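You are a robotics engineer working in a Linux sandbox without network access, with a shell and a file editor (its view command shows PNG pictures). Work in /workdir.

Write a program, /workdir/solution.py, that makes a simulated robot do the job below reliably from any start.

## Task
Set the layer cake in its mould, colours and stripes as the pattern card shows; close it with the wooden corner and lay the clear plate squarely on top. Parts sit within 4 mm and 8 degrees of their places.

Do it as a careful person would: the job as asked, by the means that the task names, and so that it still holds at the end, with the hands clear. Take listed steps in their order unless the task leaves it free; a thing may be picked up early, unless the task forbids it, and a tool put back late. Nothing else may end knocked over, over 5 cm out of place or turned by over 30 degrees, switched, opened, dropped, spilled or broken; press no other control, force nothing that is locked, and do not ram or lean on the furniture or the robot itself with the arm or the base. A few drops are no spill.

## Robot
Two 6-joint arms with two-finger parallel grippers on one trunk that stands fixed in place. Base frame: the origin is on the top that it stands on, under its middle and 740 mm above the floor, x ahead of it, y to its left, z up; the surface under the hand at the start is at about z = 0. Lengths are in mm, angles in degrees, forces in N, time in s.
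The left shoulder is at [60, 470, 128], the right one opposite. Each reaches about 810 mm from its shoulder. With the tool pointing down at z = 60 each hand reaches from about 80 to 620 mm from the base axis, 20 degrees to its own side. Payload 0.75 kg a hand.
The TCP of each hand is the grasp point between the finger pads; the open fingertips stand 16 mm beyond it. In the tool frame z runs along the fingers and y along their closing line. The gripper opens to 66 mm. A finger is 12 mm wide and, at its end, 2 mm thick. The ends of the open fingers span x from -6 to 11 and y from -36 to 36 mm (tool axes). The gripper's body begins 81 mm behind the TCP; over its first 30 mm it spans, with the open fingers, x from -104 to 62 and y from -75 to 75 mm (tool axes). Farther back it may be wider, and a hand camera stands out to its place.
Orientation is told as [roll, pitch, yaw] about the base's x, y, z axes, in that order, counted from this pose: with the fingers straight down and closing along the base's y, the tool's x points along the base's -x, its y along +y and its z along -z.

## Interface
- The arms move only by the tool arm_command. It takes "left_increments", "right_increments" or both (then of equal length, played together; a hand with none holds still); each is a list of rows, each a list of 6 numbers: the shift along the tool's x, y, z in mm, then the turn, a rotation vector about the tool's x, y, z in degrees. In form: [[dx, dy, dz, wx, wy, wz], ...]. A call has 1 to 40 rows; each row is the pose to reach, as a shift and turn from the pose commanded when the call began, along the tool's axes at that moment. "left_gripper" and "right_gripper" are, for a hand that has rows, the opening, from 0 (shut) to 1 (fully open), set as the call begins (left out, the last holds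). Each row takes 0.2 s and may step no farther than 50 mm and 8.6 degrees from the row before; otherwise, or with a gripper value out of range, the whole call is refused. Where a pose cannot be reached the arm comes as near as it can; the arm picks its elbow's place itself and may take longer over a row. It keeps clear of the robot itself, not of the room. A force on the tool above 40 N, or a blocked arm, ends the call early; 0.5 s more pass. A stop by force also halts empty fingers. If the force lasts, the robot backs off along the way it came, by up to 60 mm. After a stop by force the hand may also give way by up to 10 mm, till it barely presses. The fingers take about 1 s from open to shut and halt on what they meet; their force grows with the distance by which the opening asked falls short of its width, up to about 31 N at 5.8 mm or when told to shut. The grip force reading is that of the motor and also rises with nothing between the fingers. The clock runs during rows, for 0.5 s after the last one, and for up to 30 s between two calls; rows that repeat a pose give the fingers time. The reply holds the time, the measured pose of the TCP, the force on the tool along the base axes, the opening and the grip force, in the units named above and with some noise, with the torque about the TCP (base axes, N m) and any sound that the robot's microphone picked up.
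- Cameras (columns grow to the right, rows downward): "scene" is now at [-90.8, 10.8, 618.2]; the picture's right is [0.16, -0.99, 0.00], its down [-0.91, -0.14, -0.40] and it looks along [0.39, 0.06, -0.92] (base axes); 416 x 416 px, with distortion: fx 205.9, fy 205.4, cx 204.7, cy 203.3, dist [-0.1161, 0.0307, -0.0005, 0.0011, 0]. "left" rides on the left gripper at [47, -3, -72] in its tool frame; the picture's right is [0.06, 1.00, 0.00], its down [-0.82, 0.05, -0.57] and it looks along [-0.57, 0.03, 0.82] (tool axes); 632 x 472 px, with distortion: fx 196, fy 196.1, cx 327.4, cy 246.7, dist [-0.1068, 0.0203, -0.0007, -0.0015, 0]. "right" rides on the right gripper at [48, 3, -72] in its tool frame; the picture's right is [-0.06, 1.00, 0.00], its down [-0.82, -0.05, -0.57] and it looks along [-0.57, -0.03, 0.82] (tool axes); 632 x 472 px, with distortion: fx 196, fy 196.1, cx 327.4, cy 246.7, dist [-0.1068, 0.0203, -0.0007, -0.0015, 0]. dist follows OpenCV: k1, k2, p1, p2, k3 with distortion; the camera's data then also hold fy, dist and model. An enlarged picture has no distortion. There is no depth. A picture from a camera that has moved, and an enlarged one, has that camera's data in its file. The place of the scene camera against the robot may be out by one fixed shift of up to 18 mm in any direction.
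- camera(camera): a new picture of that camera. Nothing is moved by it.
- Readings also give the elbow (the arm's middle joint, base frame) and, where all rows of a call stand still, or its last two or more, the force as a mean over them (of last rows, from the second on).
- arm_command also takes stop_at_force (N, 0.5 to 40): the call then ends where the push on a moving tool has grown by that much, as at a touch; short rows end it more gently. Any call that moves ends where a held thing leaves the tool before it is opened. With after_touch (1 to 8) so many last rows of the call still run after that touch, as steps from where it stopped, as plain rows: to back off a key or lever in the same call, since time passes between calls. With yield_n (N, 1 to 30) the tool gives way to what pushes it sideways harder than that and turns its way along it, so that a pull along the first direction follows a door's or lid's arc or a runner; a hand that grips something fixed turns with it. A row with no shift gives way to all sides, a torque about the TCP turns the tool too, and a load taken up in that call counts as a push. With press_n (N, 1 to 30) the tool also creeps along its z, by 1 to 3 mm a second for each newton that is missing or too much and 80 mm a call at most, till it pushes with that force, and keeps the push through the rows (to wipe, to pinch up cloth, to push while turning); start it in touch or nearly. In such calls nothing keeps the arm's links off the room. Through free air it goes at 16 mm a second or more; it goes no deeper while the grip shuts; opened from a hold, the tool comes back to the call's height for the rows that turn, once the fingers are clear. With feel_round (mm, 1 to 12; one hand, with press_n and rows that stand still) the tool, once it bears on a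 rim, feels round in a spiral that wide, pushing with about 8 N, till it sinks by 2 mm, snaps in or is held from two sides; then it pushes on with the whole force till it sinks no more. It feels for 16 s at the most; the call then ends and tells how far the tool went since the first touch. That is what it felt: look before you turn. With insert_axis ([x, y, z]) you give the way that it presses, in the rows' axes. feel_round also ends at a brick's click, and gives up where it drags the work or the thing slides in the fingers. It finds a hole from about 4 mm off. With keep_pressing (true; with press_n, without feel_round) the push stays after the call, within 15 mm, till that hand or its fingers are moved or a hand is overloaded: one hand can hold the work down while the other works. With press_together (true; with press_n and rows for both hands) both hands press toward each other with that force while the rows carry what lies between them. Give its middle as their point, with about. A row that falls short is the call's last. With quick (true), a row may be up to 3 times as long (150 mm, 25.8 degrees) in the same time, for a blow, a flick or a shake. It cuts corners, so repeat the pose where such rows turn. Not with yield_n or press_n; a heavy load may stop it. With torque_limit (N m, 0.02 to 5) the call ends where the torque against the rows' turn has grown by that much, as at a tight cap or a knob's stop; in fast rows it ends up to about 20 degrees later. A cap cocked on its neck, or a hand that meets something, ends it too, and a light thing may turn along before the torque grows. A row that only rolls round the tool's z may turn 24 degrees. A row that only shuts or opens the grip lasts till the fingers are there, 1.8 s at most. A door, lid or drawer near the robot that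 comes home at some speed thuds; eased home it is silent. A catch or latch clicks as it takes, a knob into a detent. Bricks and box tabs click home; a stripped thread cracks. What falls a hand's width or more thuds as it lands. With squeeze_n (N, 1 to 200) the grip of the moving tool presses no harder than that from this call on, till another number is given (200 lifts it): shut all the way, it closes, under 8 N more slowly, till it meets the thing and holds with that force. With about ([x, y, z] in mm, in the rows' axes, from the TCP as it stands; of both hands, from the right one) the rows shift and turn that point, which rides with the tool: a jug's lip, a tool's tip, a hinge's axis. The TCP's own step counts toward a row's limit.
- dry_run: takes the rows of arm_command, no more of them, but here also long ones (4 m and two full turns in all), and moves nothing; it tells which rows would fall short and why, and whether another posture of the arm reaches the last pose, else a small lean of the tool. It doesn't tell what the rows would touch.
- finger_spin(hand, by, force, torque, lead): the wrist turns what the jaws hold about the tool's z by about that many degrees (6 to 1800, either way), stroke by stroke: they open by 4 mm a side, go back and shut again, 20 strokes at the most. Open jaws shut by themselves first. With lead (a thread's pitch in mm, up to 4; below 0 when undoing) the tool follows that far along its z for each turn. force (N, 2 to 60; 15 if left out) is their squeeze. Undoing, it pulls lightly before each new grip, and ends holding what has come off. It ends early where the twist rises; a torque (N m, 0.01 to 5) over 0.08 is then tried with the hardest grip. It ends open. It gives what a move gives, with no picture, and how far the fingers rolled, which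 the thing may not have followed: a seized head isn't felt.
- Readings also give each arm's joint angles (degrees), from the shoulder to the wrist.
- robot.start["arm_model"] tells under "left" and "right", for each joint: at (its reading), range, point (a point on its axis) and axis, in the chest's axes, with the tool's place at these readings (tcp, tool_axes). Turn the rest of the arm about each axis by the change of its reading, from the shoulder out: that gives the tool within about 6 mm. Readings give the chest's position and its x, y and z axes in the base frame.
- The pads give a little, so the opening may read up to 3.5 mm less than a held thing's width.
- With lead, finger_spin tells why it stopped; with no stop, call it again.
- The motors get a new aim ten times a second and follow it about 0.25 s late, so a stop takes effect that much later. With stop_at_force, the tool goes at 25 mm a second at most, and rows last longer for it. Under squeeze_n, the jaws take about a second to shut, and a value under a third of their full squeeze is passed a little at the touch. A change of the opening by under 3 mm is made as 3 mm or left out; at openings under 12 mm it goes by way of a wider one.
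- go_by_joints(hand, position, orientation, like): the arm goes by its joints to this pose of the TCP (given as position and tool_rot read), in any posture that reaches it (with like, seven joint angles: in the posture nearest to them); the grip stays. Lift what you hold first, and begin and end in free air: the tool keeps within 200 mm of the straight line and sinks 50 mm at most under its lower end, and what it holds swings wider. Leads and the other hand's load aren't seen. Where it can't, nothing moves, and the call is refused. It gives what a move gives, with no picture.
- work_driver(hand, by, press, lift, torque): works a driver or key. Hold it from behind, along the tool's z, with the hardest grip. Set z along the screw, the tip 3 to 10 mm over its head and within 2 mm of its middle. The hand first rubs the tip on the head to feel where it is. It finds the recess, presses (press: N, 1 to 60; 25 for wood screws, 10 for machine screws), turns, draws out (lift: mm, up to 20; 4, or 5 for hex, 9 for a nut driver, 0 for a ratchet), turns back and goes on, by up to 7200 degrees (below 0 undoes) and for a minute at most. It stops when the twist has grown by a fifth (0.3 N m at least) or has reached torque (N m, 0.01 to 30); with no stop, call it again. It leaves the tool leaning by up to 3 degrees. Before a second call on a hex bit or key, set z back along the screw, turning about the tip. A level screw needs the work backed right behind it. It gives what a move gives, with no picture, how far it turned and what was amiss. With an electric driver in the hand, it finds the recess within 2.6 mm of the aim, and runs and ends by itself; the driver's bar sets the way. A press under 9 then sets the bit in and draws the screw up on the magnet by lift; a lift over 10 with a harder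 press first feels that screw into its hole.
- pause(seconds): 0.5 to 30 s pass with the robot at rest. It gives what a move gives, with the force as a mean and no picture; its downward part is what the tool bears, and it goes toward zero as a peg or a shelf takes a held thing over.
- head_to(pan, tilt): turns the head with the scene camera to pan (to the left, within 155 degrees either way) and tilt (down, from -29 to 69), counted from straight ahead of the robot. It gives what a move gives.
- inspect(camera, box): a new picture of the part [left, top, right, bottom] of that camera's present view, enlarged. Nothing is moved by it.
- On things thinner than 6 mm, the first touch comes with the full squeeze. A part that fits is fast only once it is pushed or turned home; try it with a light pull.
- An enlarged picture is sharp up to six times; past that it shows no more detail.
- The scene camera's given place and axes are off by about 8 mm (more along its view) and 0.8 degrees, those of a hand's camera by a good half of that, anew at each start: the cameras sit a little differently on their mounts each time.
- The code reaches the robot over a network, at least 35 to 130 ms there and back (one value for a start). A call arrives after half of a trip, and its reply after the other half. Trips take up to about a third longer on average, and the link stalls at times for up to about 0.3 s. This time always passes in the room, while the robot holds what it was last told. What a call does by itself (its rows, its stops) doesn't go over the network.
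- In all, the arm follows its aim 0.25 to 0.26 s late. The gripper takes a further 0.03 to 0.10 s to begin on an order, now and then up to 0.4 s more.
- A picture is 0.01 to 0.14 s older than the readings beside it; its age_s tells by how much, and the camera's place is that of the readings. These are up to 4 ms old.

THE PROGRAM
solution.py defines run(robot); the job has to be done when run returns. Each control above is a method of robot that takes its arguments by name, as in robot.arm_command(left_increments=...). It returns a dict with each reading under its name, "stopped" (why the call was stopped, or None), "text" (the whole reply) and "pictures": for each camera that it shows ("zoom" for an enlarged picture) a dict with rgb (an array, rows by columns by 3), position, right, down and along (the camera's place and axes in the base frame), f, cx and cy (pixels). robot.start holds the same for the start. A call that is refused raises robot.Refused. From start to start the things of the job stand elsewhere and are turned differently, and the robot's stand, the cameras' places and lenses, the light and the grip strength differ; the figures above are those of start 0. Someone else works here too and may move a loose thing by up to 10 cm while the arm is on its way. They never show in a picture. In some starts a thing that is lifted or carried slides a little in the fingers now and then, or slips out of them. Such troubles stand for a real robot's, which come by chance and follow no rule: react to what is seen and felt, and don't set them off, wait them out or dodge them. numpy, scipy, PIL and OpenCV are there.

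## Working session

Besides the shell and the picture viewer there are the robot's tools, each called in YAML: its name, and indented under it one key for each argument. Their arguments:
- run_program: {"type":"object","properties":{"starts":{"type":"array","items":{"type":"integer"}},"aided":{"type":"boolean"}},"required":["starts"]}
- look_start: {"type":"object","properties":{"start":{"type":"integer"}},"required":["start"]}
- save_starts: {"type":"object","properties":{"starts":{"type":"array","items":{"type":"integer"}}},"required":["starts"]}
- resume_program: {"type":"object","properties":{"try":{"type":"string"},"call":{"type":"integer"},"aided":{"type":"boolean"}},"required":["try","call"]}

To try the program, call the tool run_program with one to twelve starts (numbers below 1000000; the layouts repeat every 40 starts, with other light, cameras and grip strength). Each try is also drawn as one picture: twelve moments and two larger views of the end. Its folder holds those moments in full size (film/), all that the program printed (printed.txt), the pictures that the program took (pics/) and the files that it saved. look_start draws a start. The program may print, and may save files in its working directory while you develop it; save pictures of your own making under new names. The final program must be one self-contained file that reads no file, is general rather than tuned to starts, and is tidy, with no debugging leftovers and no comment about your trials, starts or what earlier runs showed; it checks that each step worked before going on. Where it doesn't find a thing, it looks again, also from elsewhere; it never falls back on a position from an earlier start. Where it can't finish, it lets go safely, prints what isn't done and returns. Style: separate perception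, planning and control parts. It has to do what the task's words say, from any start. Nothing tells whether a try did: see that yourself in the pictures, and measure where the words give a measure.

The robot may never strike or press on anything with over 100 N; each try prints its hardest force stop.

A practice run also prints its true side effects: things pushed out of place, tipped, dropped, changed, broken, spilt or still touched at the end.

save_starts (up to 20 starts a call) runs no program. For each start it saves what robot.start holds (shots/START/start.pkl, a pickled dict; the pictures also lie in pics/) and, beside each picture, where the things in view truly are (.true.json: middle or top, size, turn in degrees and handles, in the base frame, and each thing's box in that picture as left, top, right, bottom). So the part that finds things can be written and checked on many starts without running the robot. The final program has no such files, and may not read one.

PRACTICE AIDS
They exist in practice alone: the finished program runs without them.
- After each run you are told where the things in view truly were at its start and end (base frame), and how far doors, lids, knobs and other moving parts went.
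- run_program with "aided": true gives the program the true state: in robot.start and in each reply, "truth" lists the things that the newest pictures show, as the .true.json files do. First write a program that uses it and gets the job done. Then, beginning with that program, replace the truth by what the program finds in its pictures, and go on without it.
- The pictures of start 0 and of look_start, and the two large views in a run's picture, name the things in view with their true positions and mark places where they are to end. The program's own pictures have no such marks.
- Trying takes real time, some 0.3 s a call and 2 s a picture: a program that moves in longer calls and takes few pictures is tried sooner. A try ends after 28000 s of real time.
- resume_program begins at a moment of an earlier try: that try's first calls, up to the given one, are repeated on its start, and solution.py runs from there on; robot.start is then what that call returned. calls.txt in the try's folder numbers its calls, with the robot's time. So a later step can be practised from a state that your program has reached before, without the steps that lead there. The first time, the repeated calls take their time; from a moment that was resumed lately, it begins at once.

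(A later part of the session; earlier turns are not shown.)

View /workdir/view/a.png

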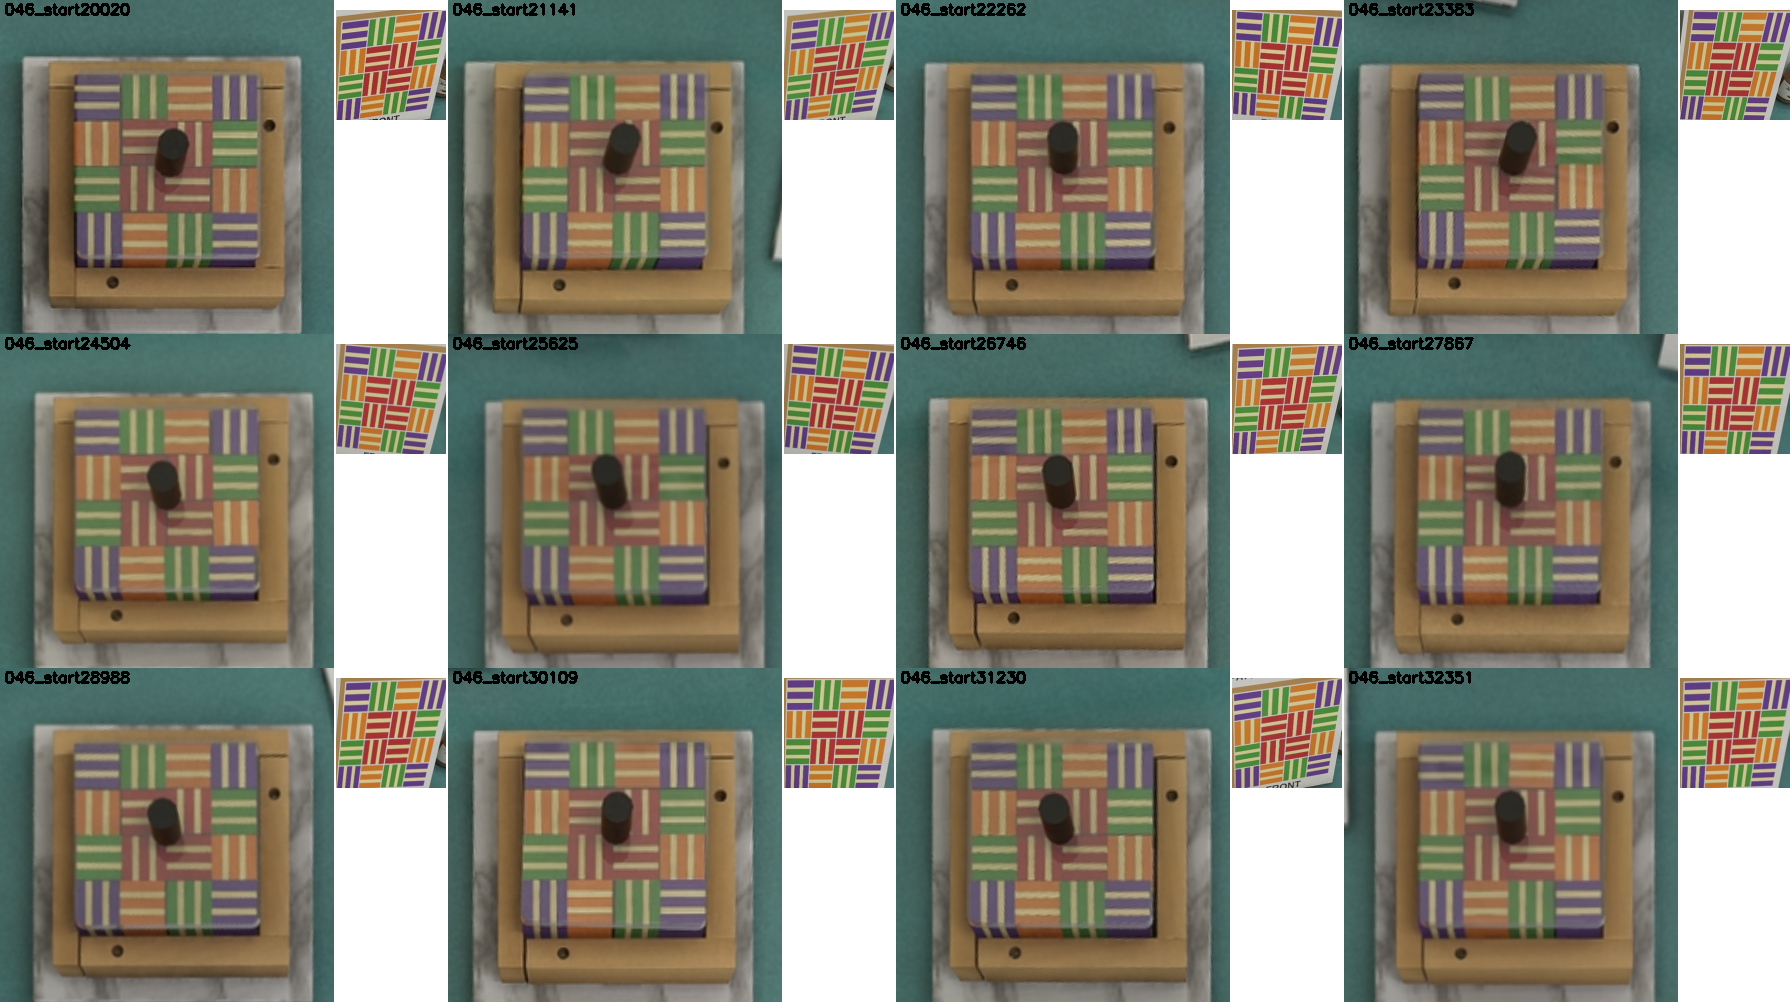

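```bash
cd /workdir; cat dev/endcheck.py; ls runs/046_start27867; cat runs/046_start27867/printed.txt; grep -n "left the tool" -n runs/046_start27867/calls.txt | head
```

```text
from lib import *
def tiles_of(run):
    fs=sorted(glob.glob(f'/workdir/runs/{run}/pics/*_zoom.json'),key=lambda f:int(os.path.basename(f).split('_')[0]))
    fs=[f[:-5] for f in fs if json.load(open(f))['position'][2]>550]
    return fs[:6],fs[-6:]
def view_of(fs):
    p=stitched([loadpic(f) for f in fs]); return View(p,white_gain(p['rgb']))
def check(run):
    first,last=tiles_of(run)
    head=object.__new__(HeadEye); head.correction=np.eye(4); sc=Scene()
    v0=view_of(first); head.view=lambda a=0:v0; head.survey(sc,0)
    v=view_of(last); v.pose=v.read@head.correction; m=sc.mould
    blocks=[block_body(m.pose@flat(*cell_place(c),FLOOR,90*sc.pattern[c[0]][c[1]][1]),sc.pattern[c[0]][c[1]][0]) for c in CELLS]
    corner=corner_body(m.pose@CORNER_SEAT); plate=plate_body(m.pose@PLATE_SEAT)
    fit(v,{m:0.0,**dict.fromkeys(blocks,(1,1,0,0,0,2)),corner:(3,3,0,0,0,3),plate:(3,3,0,0,0,0)},(3,3,3,0,0,1),reaches=(6,4,3,2.5,2.5))
    off=[step_between(flat(*cell_place(c),FLOOR,90*sc.pattern[c[0]][c[1]][1]),inv(m.pose)@b.pose) for c,b in zip(CELLS,blocks)]
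    co=step_between(CORNER_SEAT,inv(m.pose)@corner.pose); pl=step_between(PLATE_SEAT,inv(m.pose)@plate.pose)
    yaw,clar=plate_turn(v,plate,[m,corner,*blocks])
    fs=sorted(glob.glob(f'/workdir/runs/{run}/pics/*_zoom.json'),key=lambda f:int(os.path.basename(f).split('_')[0]))
    hp=loadpic(fs[-7][:-5]); hv=View(hp,white_gain(hp['rgb'])); B=[m,corner,*blocks]; s=align(hv,B,[plate],(6,28,60)); hpl=plate_body(plate.pose.copy()); fit(hv,{hpl:(3,3,0,0,0,0)},others=B); hy,hc=plate_turn(hv,hpl,B)
    print(f"{run[4:]}: blocks worst {max(norm(o[:2]) for o in off):.1f} mm {max(abs(o[5]) for o in off):.1f} deg, ;"
          f" corner {norm(co[:2]):.1f} mm {co[5]:.1f} deg; plate {norm(pl[:2]):.1f} mm, turn head {yaw:.1f} ({clar:.2f}) hand {hy:.1f} ({hc:.2f})")
    im=np.clip(v.rgb[...,::-1],0,255).astype(np.uint8)
    g=np.mgrid[-100:100:.6,-100:100:.6]; P=np.dstack([-g[0],-g[1],np.full(g[0].shape,66.)])
    top=v.pick(im,v.project(apply(m.pose,P))); cv2.putText(top,run,(4,14),0,.5,(0,0,0),2)
    masks=colour_masks(v0); patch=blobs(np.any([masks[n] for n in [*CAKE,'cream']],axis=0),close=5,erode=15)[0]
    (l,t),(r,b)=patch.min(0),patch.max(0); card=cv2.resize(im[t:b,l:r],(110,110),interpolation=cv2.INTER_AREA)
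    side=np.full((top.shape[0],114,3),255,np.uint8); side[10:120,2:112]=card
    return np.hstack([top,side])
if __name__=='__main__':
    runs=[os.path.basename(r) for a in sys.argv[1:] for r in sorted(glob.glob('/workdir/runs/'+a+'*'))]
    mont([check(r) for r in runs],'/workdir/view/a.png',min(4,len(runs)),1)
calls.txt
film
film.png
pics
printed.txt
solution.py
Looking again, as the right arm was stopped: stopped in row 5 (right hand): the held thing left the tool; the commanded pose is now the measured one.
The cake is set, closed and covered.
```

```bash
cd /workdir; head -c 600 runs/046_start27867/calls.txt; echo; grep -n -i "stop\|left the" runs/046_start27867/calls.txt | head; ls runs/046_start27867/film; ls runs/046_start27867/pics | grep png | wc -l
```

```text
1 1.4 s go_by_joints
2 7.7 s arm_command
3 8.5 s arm_command
4 8.5 s inspect
5 9.4 s go_by_joints
6 14.0 s arm_command
7 14.9 s arm_command
8 15.0 s inspect
9 16.2 s head_to
10 16.3 s inspect
11 16.3 s inspect
12 16.4 s inspect
13 16.4 s inspect
14 16.5 s inspect
15 16.5 s inspect
16 24.4 s arm_command
17 24.5 s inspect
18 27.4 s arm_command
19 27.4 s inspect
20 28.8 s arm_command
21 28.9 s inspect
22 30.2 s arm_command
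23 31.1 s arm_command
24 32.2 s arm_command
25 34.7 s arm_command
26 36.5 s arm_command
27 44.9 s arm_command
28 44.9 s inspect
29 46.0 s arm_command
30 46.0 s inspect
31 47.9 
00_0s.png
01_30s.png
02_72s.png
03_102s.png
04_164s.png
05_204s.png
06_282s.png
07_354s.png
08_495s.png
09_619s.png
10_807s.png
11_870s.png
200
```

View /workdir/runs/046_start27867/film.png

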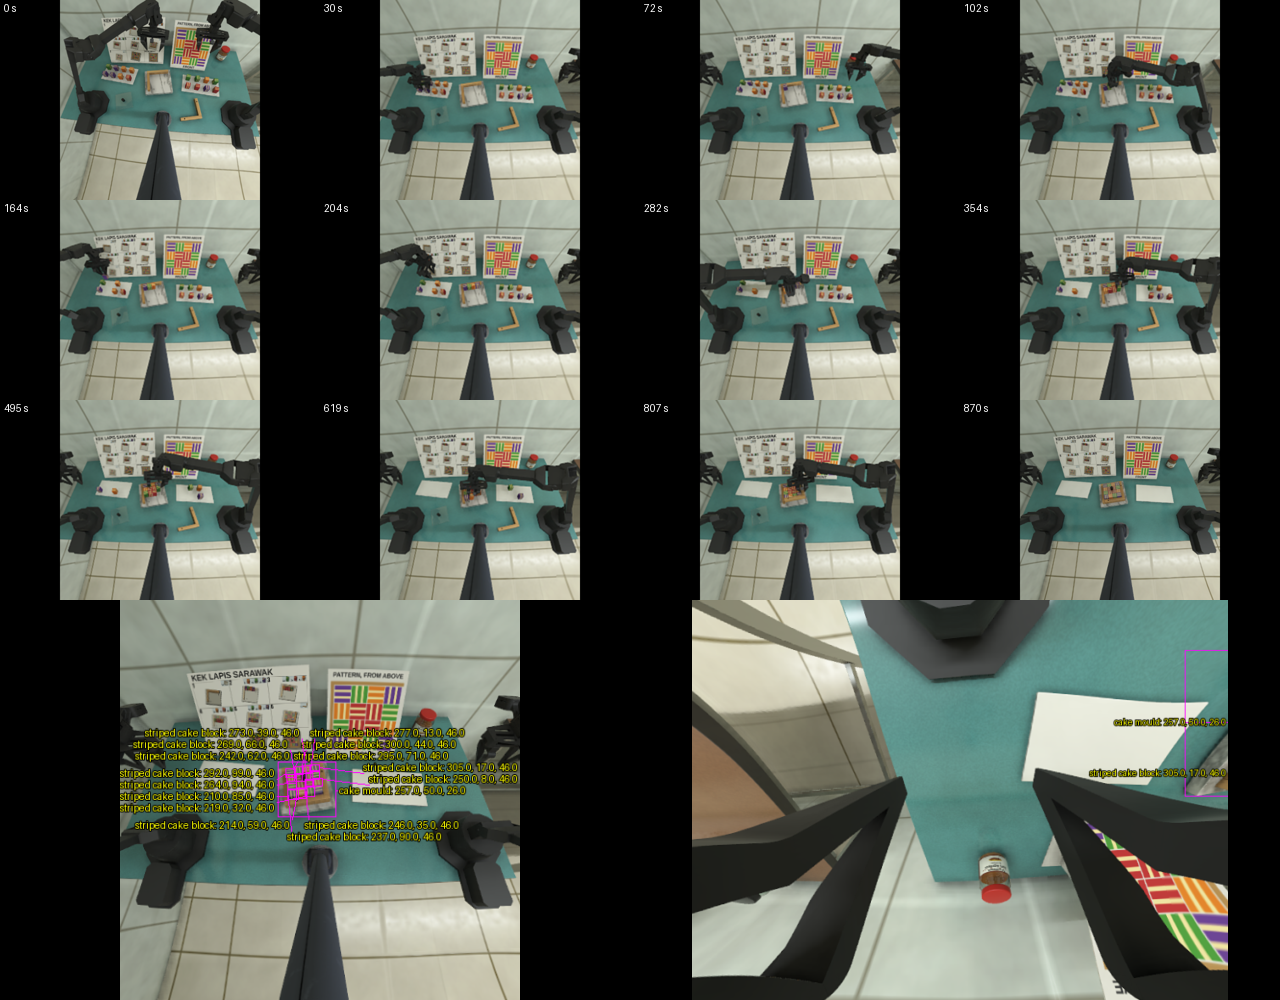

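```bash
cd /workdir; python - <<'E'
import re,glob,json,os
for r in sorted(glob.glob('runs/046_*')):
    L=[l.split() for l in open(r+'/calls.txt')]
    out=[];i=0
    while i<len(L):
        j=i
        while j<len(L) and L[j][-1]=='inspect': j+=1
        if j-i>=5: out.append((L[i][0],L[i][1]))
        i=max(j,i+1)
    print(r,out)
E
ls runs/046_start27867/pics | grep png | tr '\n' ' '
```

```text
runs/046_start20020 [('10', '9.8'), ('659', '873.9')]
runs/046_start21141 [('10', '17.9'), ('607', '836.4')]
runs/046_start22262 [('10', '15.8'), ('54', '88.2'), ('668', '833.5')]
runs/046_start23383 [('10', '15.9'), ('684', '889.7')]
runs/046_start24504 [('10', '17.9'), ('655', '870.9')]
runs/046_start25625 [('10', '17.0'), ('535', '761.7')]
runs/046_start26746 [('10', '17.5'), ('632', '879.0')]
runs/046_start27867 [('10', '16.3'), ('579', '767.5'), ('653', '869.8')]
runs/046_start28988 [('10', '17.2'), ('648', '872.4')]
runs/046_start30109 [('10', '10.1'), ('659', '878.9')]
runs/046_start31230 [('10', '16.7'), ('613', '821.1')]
runs/046_start32351 [('10', '17.1'), ('727', '1002.0')]
000_left.png 000_right.png 000_scene.png 005_zoom.png 010_zoom.png 012_zoom.png 013_zoom.png 014_zoom.png 015_zoom.png 016_zoom.png 017_zoom.png 020_zoom.png 022_zoom.png 024_zoom.png 034_zoom.png 036_zoom.png 038_zoom.png 040_zoom.png 047_zoom.png 052_zoom.png 058_zoom.png 060_zoom.png 062_zoom.png 069_zoom.png 071_zoom.png 073_zoom.png 075_zoom.png 082_zoom.png 087_zoom.png 093_zoom.png 095_zoom.png 097_zoom.png 103_zoom.png 105_zoom.png 108_zoom.png 110_zoom.png 112_zoom.png 116_zoom.png 120_zoom.png 122_zoom.png 124_zoom.png 132_zoom.png 134_zoom.png 136_zoom.png 138_zoom.png 142_zoom.png 153_zoom.png 163_zoom.png 166_zoom.png 168_zoom.png 170_zoom.png 176_zoom.png 178_zoom.png 180_zoom.png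 182_zoom.png 193_zoom.png 196_zoom.png 200_zoom.png 203_zoom.png 205_zoom.png 207_zoom.png 214_zoom.png 216_zoom.png 218_zoom.png 220_zoom.png 231_zoom.png 241_zoom.png 255_zoom.png 259_zoom.png 261_zoom.png 263_zoom.png 269_zoom.png 271_zoom.png 273_zoom.png 275_zoom.png 283_zoom.png 287_zoom.png 290_zoom.png 292_zoom.png 294_zoom.png 299_zoom.png 301_zoom.png 303_zoom.png 305_zoom.png 316_zoom.png 320_zoom.png 324_zoom.png 328_zoom.png 330_zoom.png 332_zoom.png 337_zoom.png 339_zoom.png 342_zoom.png 344_zoom.png 354_zoom.png 360_zoom.png 364_zoom.png 368_zoom.png 370_zoom.png 372_zoom.png 381_zoom.png 383_zoom.png 385_zoom.png 387_zoom.png 393_zoom.png 397_zoom.png 399_zoom.png 402_zoom.png 404_zoom.png 410_zoom.png 412_zoom.png 414_zoom.png 416_zoom.png 419_zoom.png 424_zoom.png 427_zoom.png 429_zoom.png 431_zoom.png 436_zoom.png 438_zoom.png 441_zoom.png 443_zoom.png 453_zoom.png 459_zoom.png 463_zoom.png 466_zoom.png 468_zoom.png 470_zoom.png 475_zoom.png 477_zoom.png 479_zoom.png 481_zoom.png 485_zoom.png 489_zoom.png 493_zoom.png 495_zoom.png 497_zoom.png 502_zoom.png 504_zoom.png 506_zoom.png 508_zoom.png 519_zoom.png 523_zoom.png 536_zoom.png 539_zoom.png 542_zoom.png 549_zoom.png 552_zoom.png 554_zoom.png 556_zoom.png 564_zoom.png 566_zoom.png 568_zoom.png 570_zoom.png 574_zoom.png 578_zoom.png 580_zoom.png 582_zoom.png 584_zoom.png 589_zoom.png 591_zoom.png 593_zoom.png 595_zoom.png 605_zoom.png 609_zoom.png 611_zoom.png 613_zoom.png 615_zoom.png 619_zoom.png 627_zoom.png 628_zoom.png 629_zoom.png 630_zoom.png 631_zoom.png 632_zoom.png 634_zoom.png 636_zoom.png 638_zoom.png 642_zoom.png 645_zoom.png 647_zoom.png 649_zoom.png 652_zoom.png 656_zoom.png 666_zoom.png 671_zoom.png 674_zoom.png 676_zoom.png 678_zoom.png 683_zoom.png 686_zoom.png 689_zoom.png 694_zoom.png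 701_zoom.png 703_zoom.png 704_zoom.png 705_zoom.png 706_zoom.png 707_zoom.png 708_zoom.png 
```

```bash
cd /workdir; sed -n 555,590p runs/046_start27867/calls.txt | tr '\n' ';'; python - <<'E'
import cv2,numpy as np
d='/workdir/runs/046_start27867/pics/'
ims=[]
for n in (605,611,615,619,627,628,629,630,631,632,634,638):
    im=cv2.imread(d+f'{n}_zoom.png'); im=cv2.resize(im,(400,340),interpolation=cv2.INTER_AREA); cv2.putText(im,str(n),(4,18),0,.6,(0,0,255),2); ims.append(im)
cv2.imwrite('/workdir/view/b.png',np.vstack([np.hstack(ims[i:i+4]) for i in (0,4,8)]))
E
```

```text
555 732.3 s arm_command;556 733.2 s arm_command;557 734.2 s arm_command;558 734.2 s inspect;559 736.1 s arm_command;560 737.5 s arm_command;561 738.4 s arm_command;562 738.5 s inspect;563 746.6 s arm_command;564 746.6 s inspect;565 748.3 s arm_command;566 748.3 s inspect;567 749.4 s arm_command;568 749.4 s inspect;569 750.5 s arm_command;570 752.0 s arm_command;571 753.2 s arm_command;572 753.2 s inspect;573 755.3 s arm_command;574 756.0 s go_by_joints;575 757.0 s arm_command;576 758.1 s arm_command;577 766.7 s arm_command;578 767.5 s arm_command;579 767.5 s inspect;580 767.6 s inspect;581 767.6 s inspect;582 767.7 s inspect;583 767.8 s inspect;584 767.8 s inspect;585 777.9 s arm_command;586 777.9 s inspect;587 779.6 s arm_command;588 779.7 s inspect;589 780.9 s arm_command;590 781.0 s inspect;
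```

View /workdir/view/b.png

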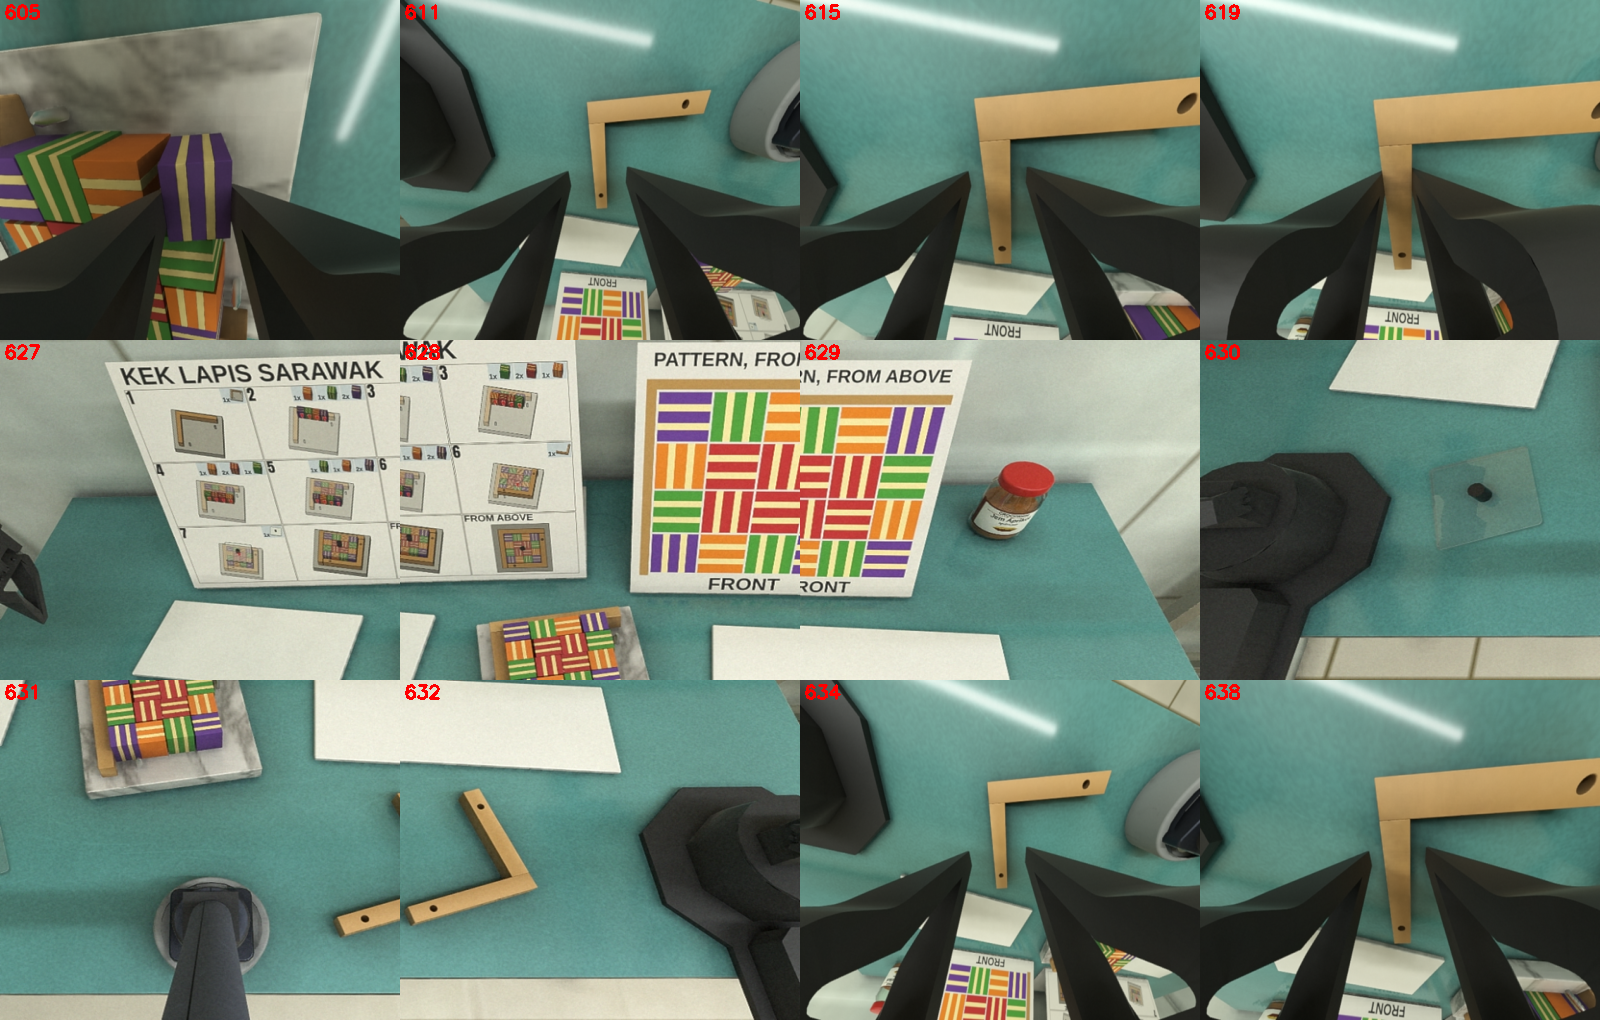

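```bash
cd /workdir; diff solution.py runs/046_start27867/solution.py && echo "same as run"; grep -n -i -E "open\(|pickle|imwrite|imread|np\.load|np\.save|truth|debug|todo|trial|earlier run|start [0-9]|dbg" solution.py; echo ---; grep -n "^import\|^from\|print(" solution.py; echo ---; grep -n "^# " solution.py | head -40; sed -n 1,40p solution.py
```

```text
same as run
1524:    trials = sorted((cost + place_cost + abs(yaw) / 90, pitch, yaw, spot) for cost, pitch in put_down_pitches(hold)
1527:    for cost, pitch, yaw, spot in trials:
1556:    trials = []
1560:            trials.append((cost + pitches[0][0], cost, grasp, width))
1562:    for least, cost, grasp, width in sorted(trials, key=lambda trial: trial[0]):
---
7:import copy
8:from collections import Counter, namedtuple
9:from itertools import product
11:import cv2
12:import numpy as np
13:from scipy.linalg import block_diag
14:from scipy.ndimage import gaussian_filter1d
15:from scipy.optimize import linear_sum_assignment
16:from scipy.spatial import ConvexHull
17:from scipy.spatial.transform import Rotation
2302:                print(f"Looking again, as {trouble}.")
2316:                print(f"The {arm.side} hand stays where it is, as {trouble}.")
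2324:    print(f"Not done: {'; '.join(undone)}." if undone else "The cake is set, closed and covered.")
---
20:# ----------------------------------------------------------------------------------------------
21:# Geometry: poses are 4 x 4 matrices, lengths are in mm, angles in degrees
22:# ----------------------------------------------------------------------------------------------
150:# ----------------------------------------------------------------------------------------------
151:# The things of the job. The mould's axes: x toward its back wall, y toward its left wall.
152:# ----------------------------------------------------------------------------------------------
177:# ----------------------------------------------------------------------------------------------
178:# Perception, part 1: shapes, and fitting their edges to a picture
179:# ----------------------------------------------------------------------------------------------
643:# ----------------------------------------------------------------------------------------------
644:# Perception, part 2: finding the things in a picture
645:# ----------------------------------------------------------------------------------------------
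1033:# ----------------------------------------------------------------------------------------------
1034:# Perception, part 3: the cameras, and what is known of the table
1035:# ----------------------------------------------------------------------------------------------
1332:# ----------------------------------------------------------------------------------------------
1333:# Planning: which block goes where, in which hand and held how
1334:# ----------------------------------------------------------------------------------------------
1680:# ----------------------------------------------------------------------------------------------
1681:# Control, part 1: moving a soft arm exactly
1682:# ----------------------------------------------------------------------------------------------
1900:# ----------------------------------------------------------------------------------------------
1901:# Control, part 2: the steps of the job
1902:# ----------------------------------------------------------------------------------------------
"""Sets the layer cake in its mould as the card shows, closes it with the wooden corner and lays the plate on top.

The scene camera reads the card and finds the things. As the arms are soft, each hand's camera then fits the
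things' edges to tell where that hand truly is. After each mishap the whole table is looked at anew.
"""

import copy
from collections import Counter, namedtuple
from itertools import product

import cv2
import numpy as np
from scipy.linalg import block_diag
from scipy.ndimage import gaussian_filter1d
from scipy.optimize import linear_sum_assignment
from scipy.spatial import ConvexHull
from scipy.spatial.transform import Rotation


# ----------------------------------------------------------------------------------------------
# Geometry: poses are 4 x 4 matrices, lengths are in mm, angles in degrees
# ----------------------------------------------------------------------------------------------

RAD = np.pi / 180
DOWN = np.diag([-1.0, 1.0, -1.0, 1.0])


def shift(x=0.0, y=0.0, z=0.0):
    pose = np.eye(4)
    pose[:3, 3] = x, y, z
    return pose


def turn(x=0.0, y=0.0, z=0.0):
    pose = np.eye(4)
    pose[:3, :3] = Rotation.from_rotvec([x, y, z], degrees=True).as_matrix()
    return pose


def flat(x, y, z, yaw):
```

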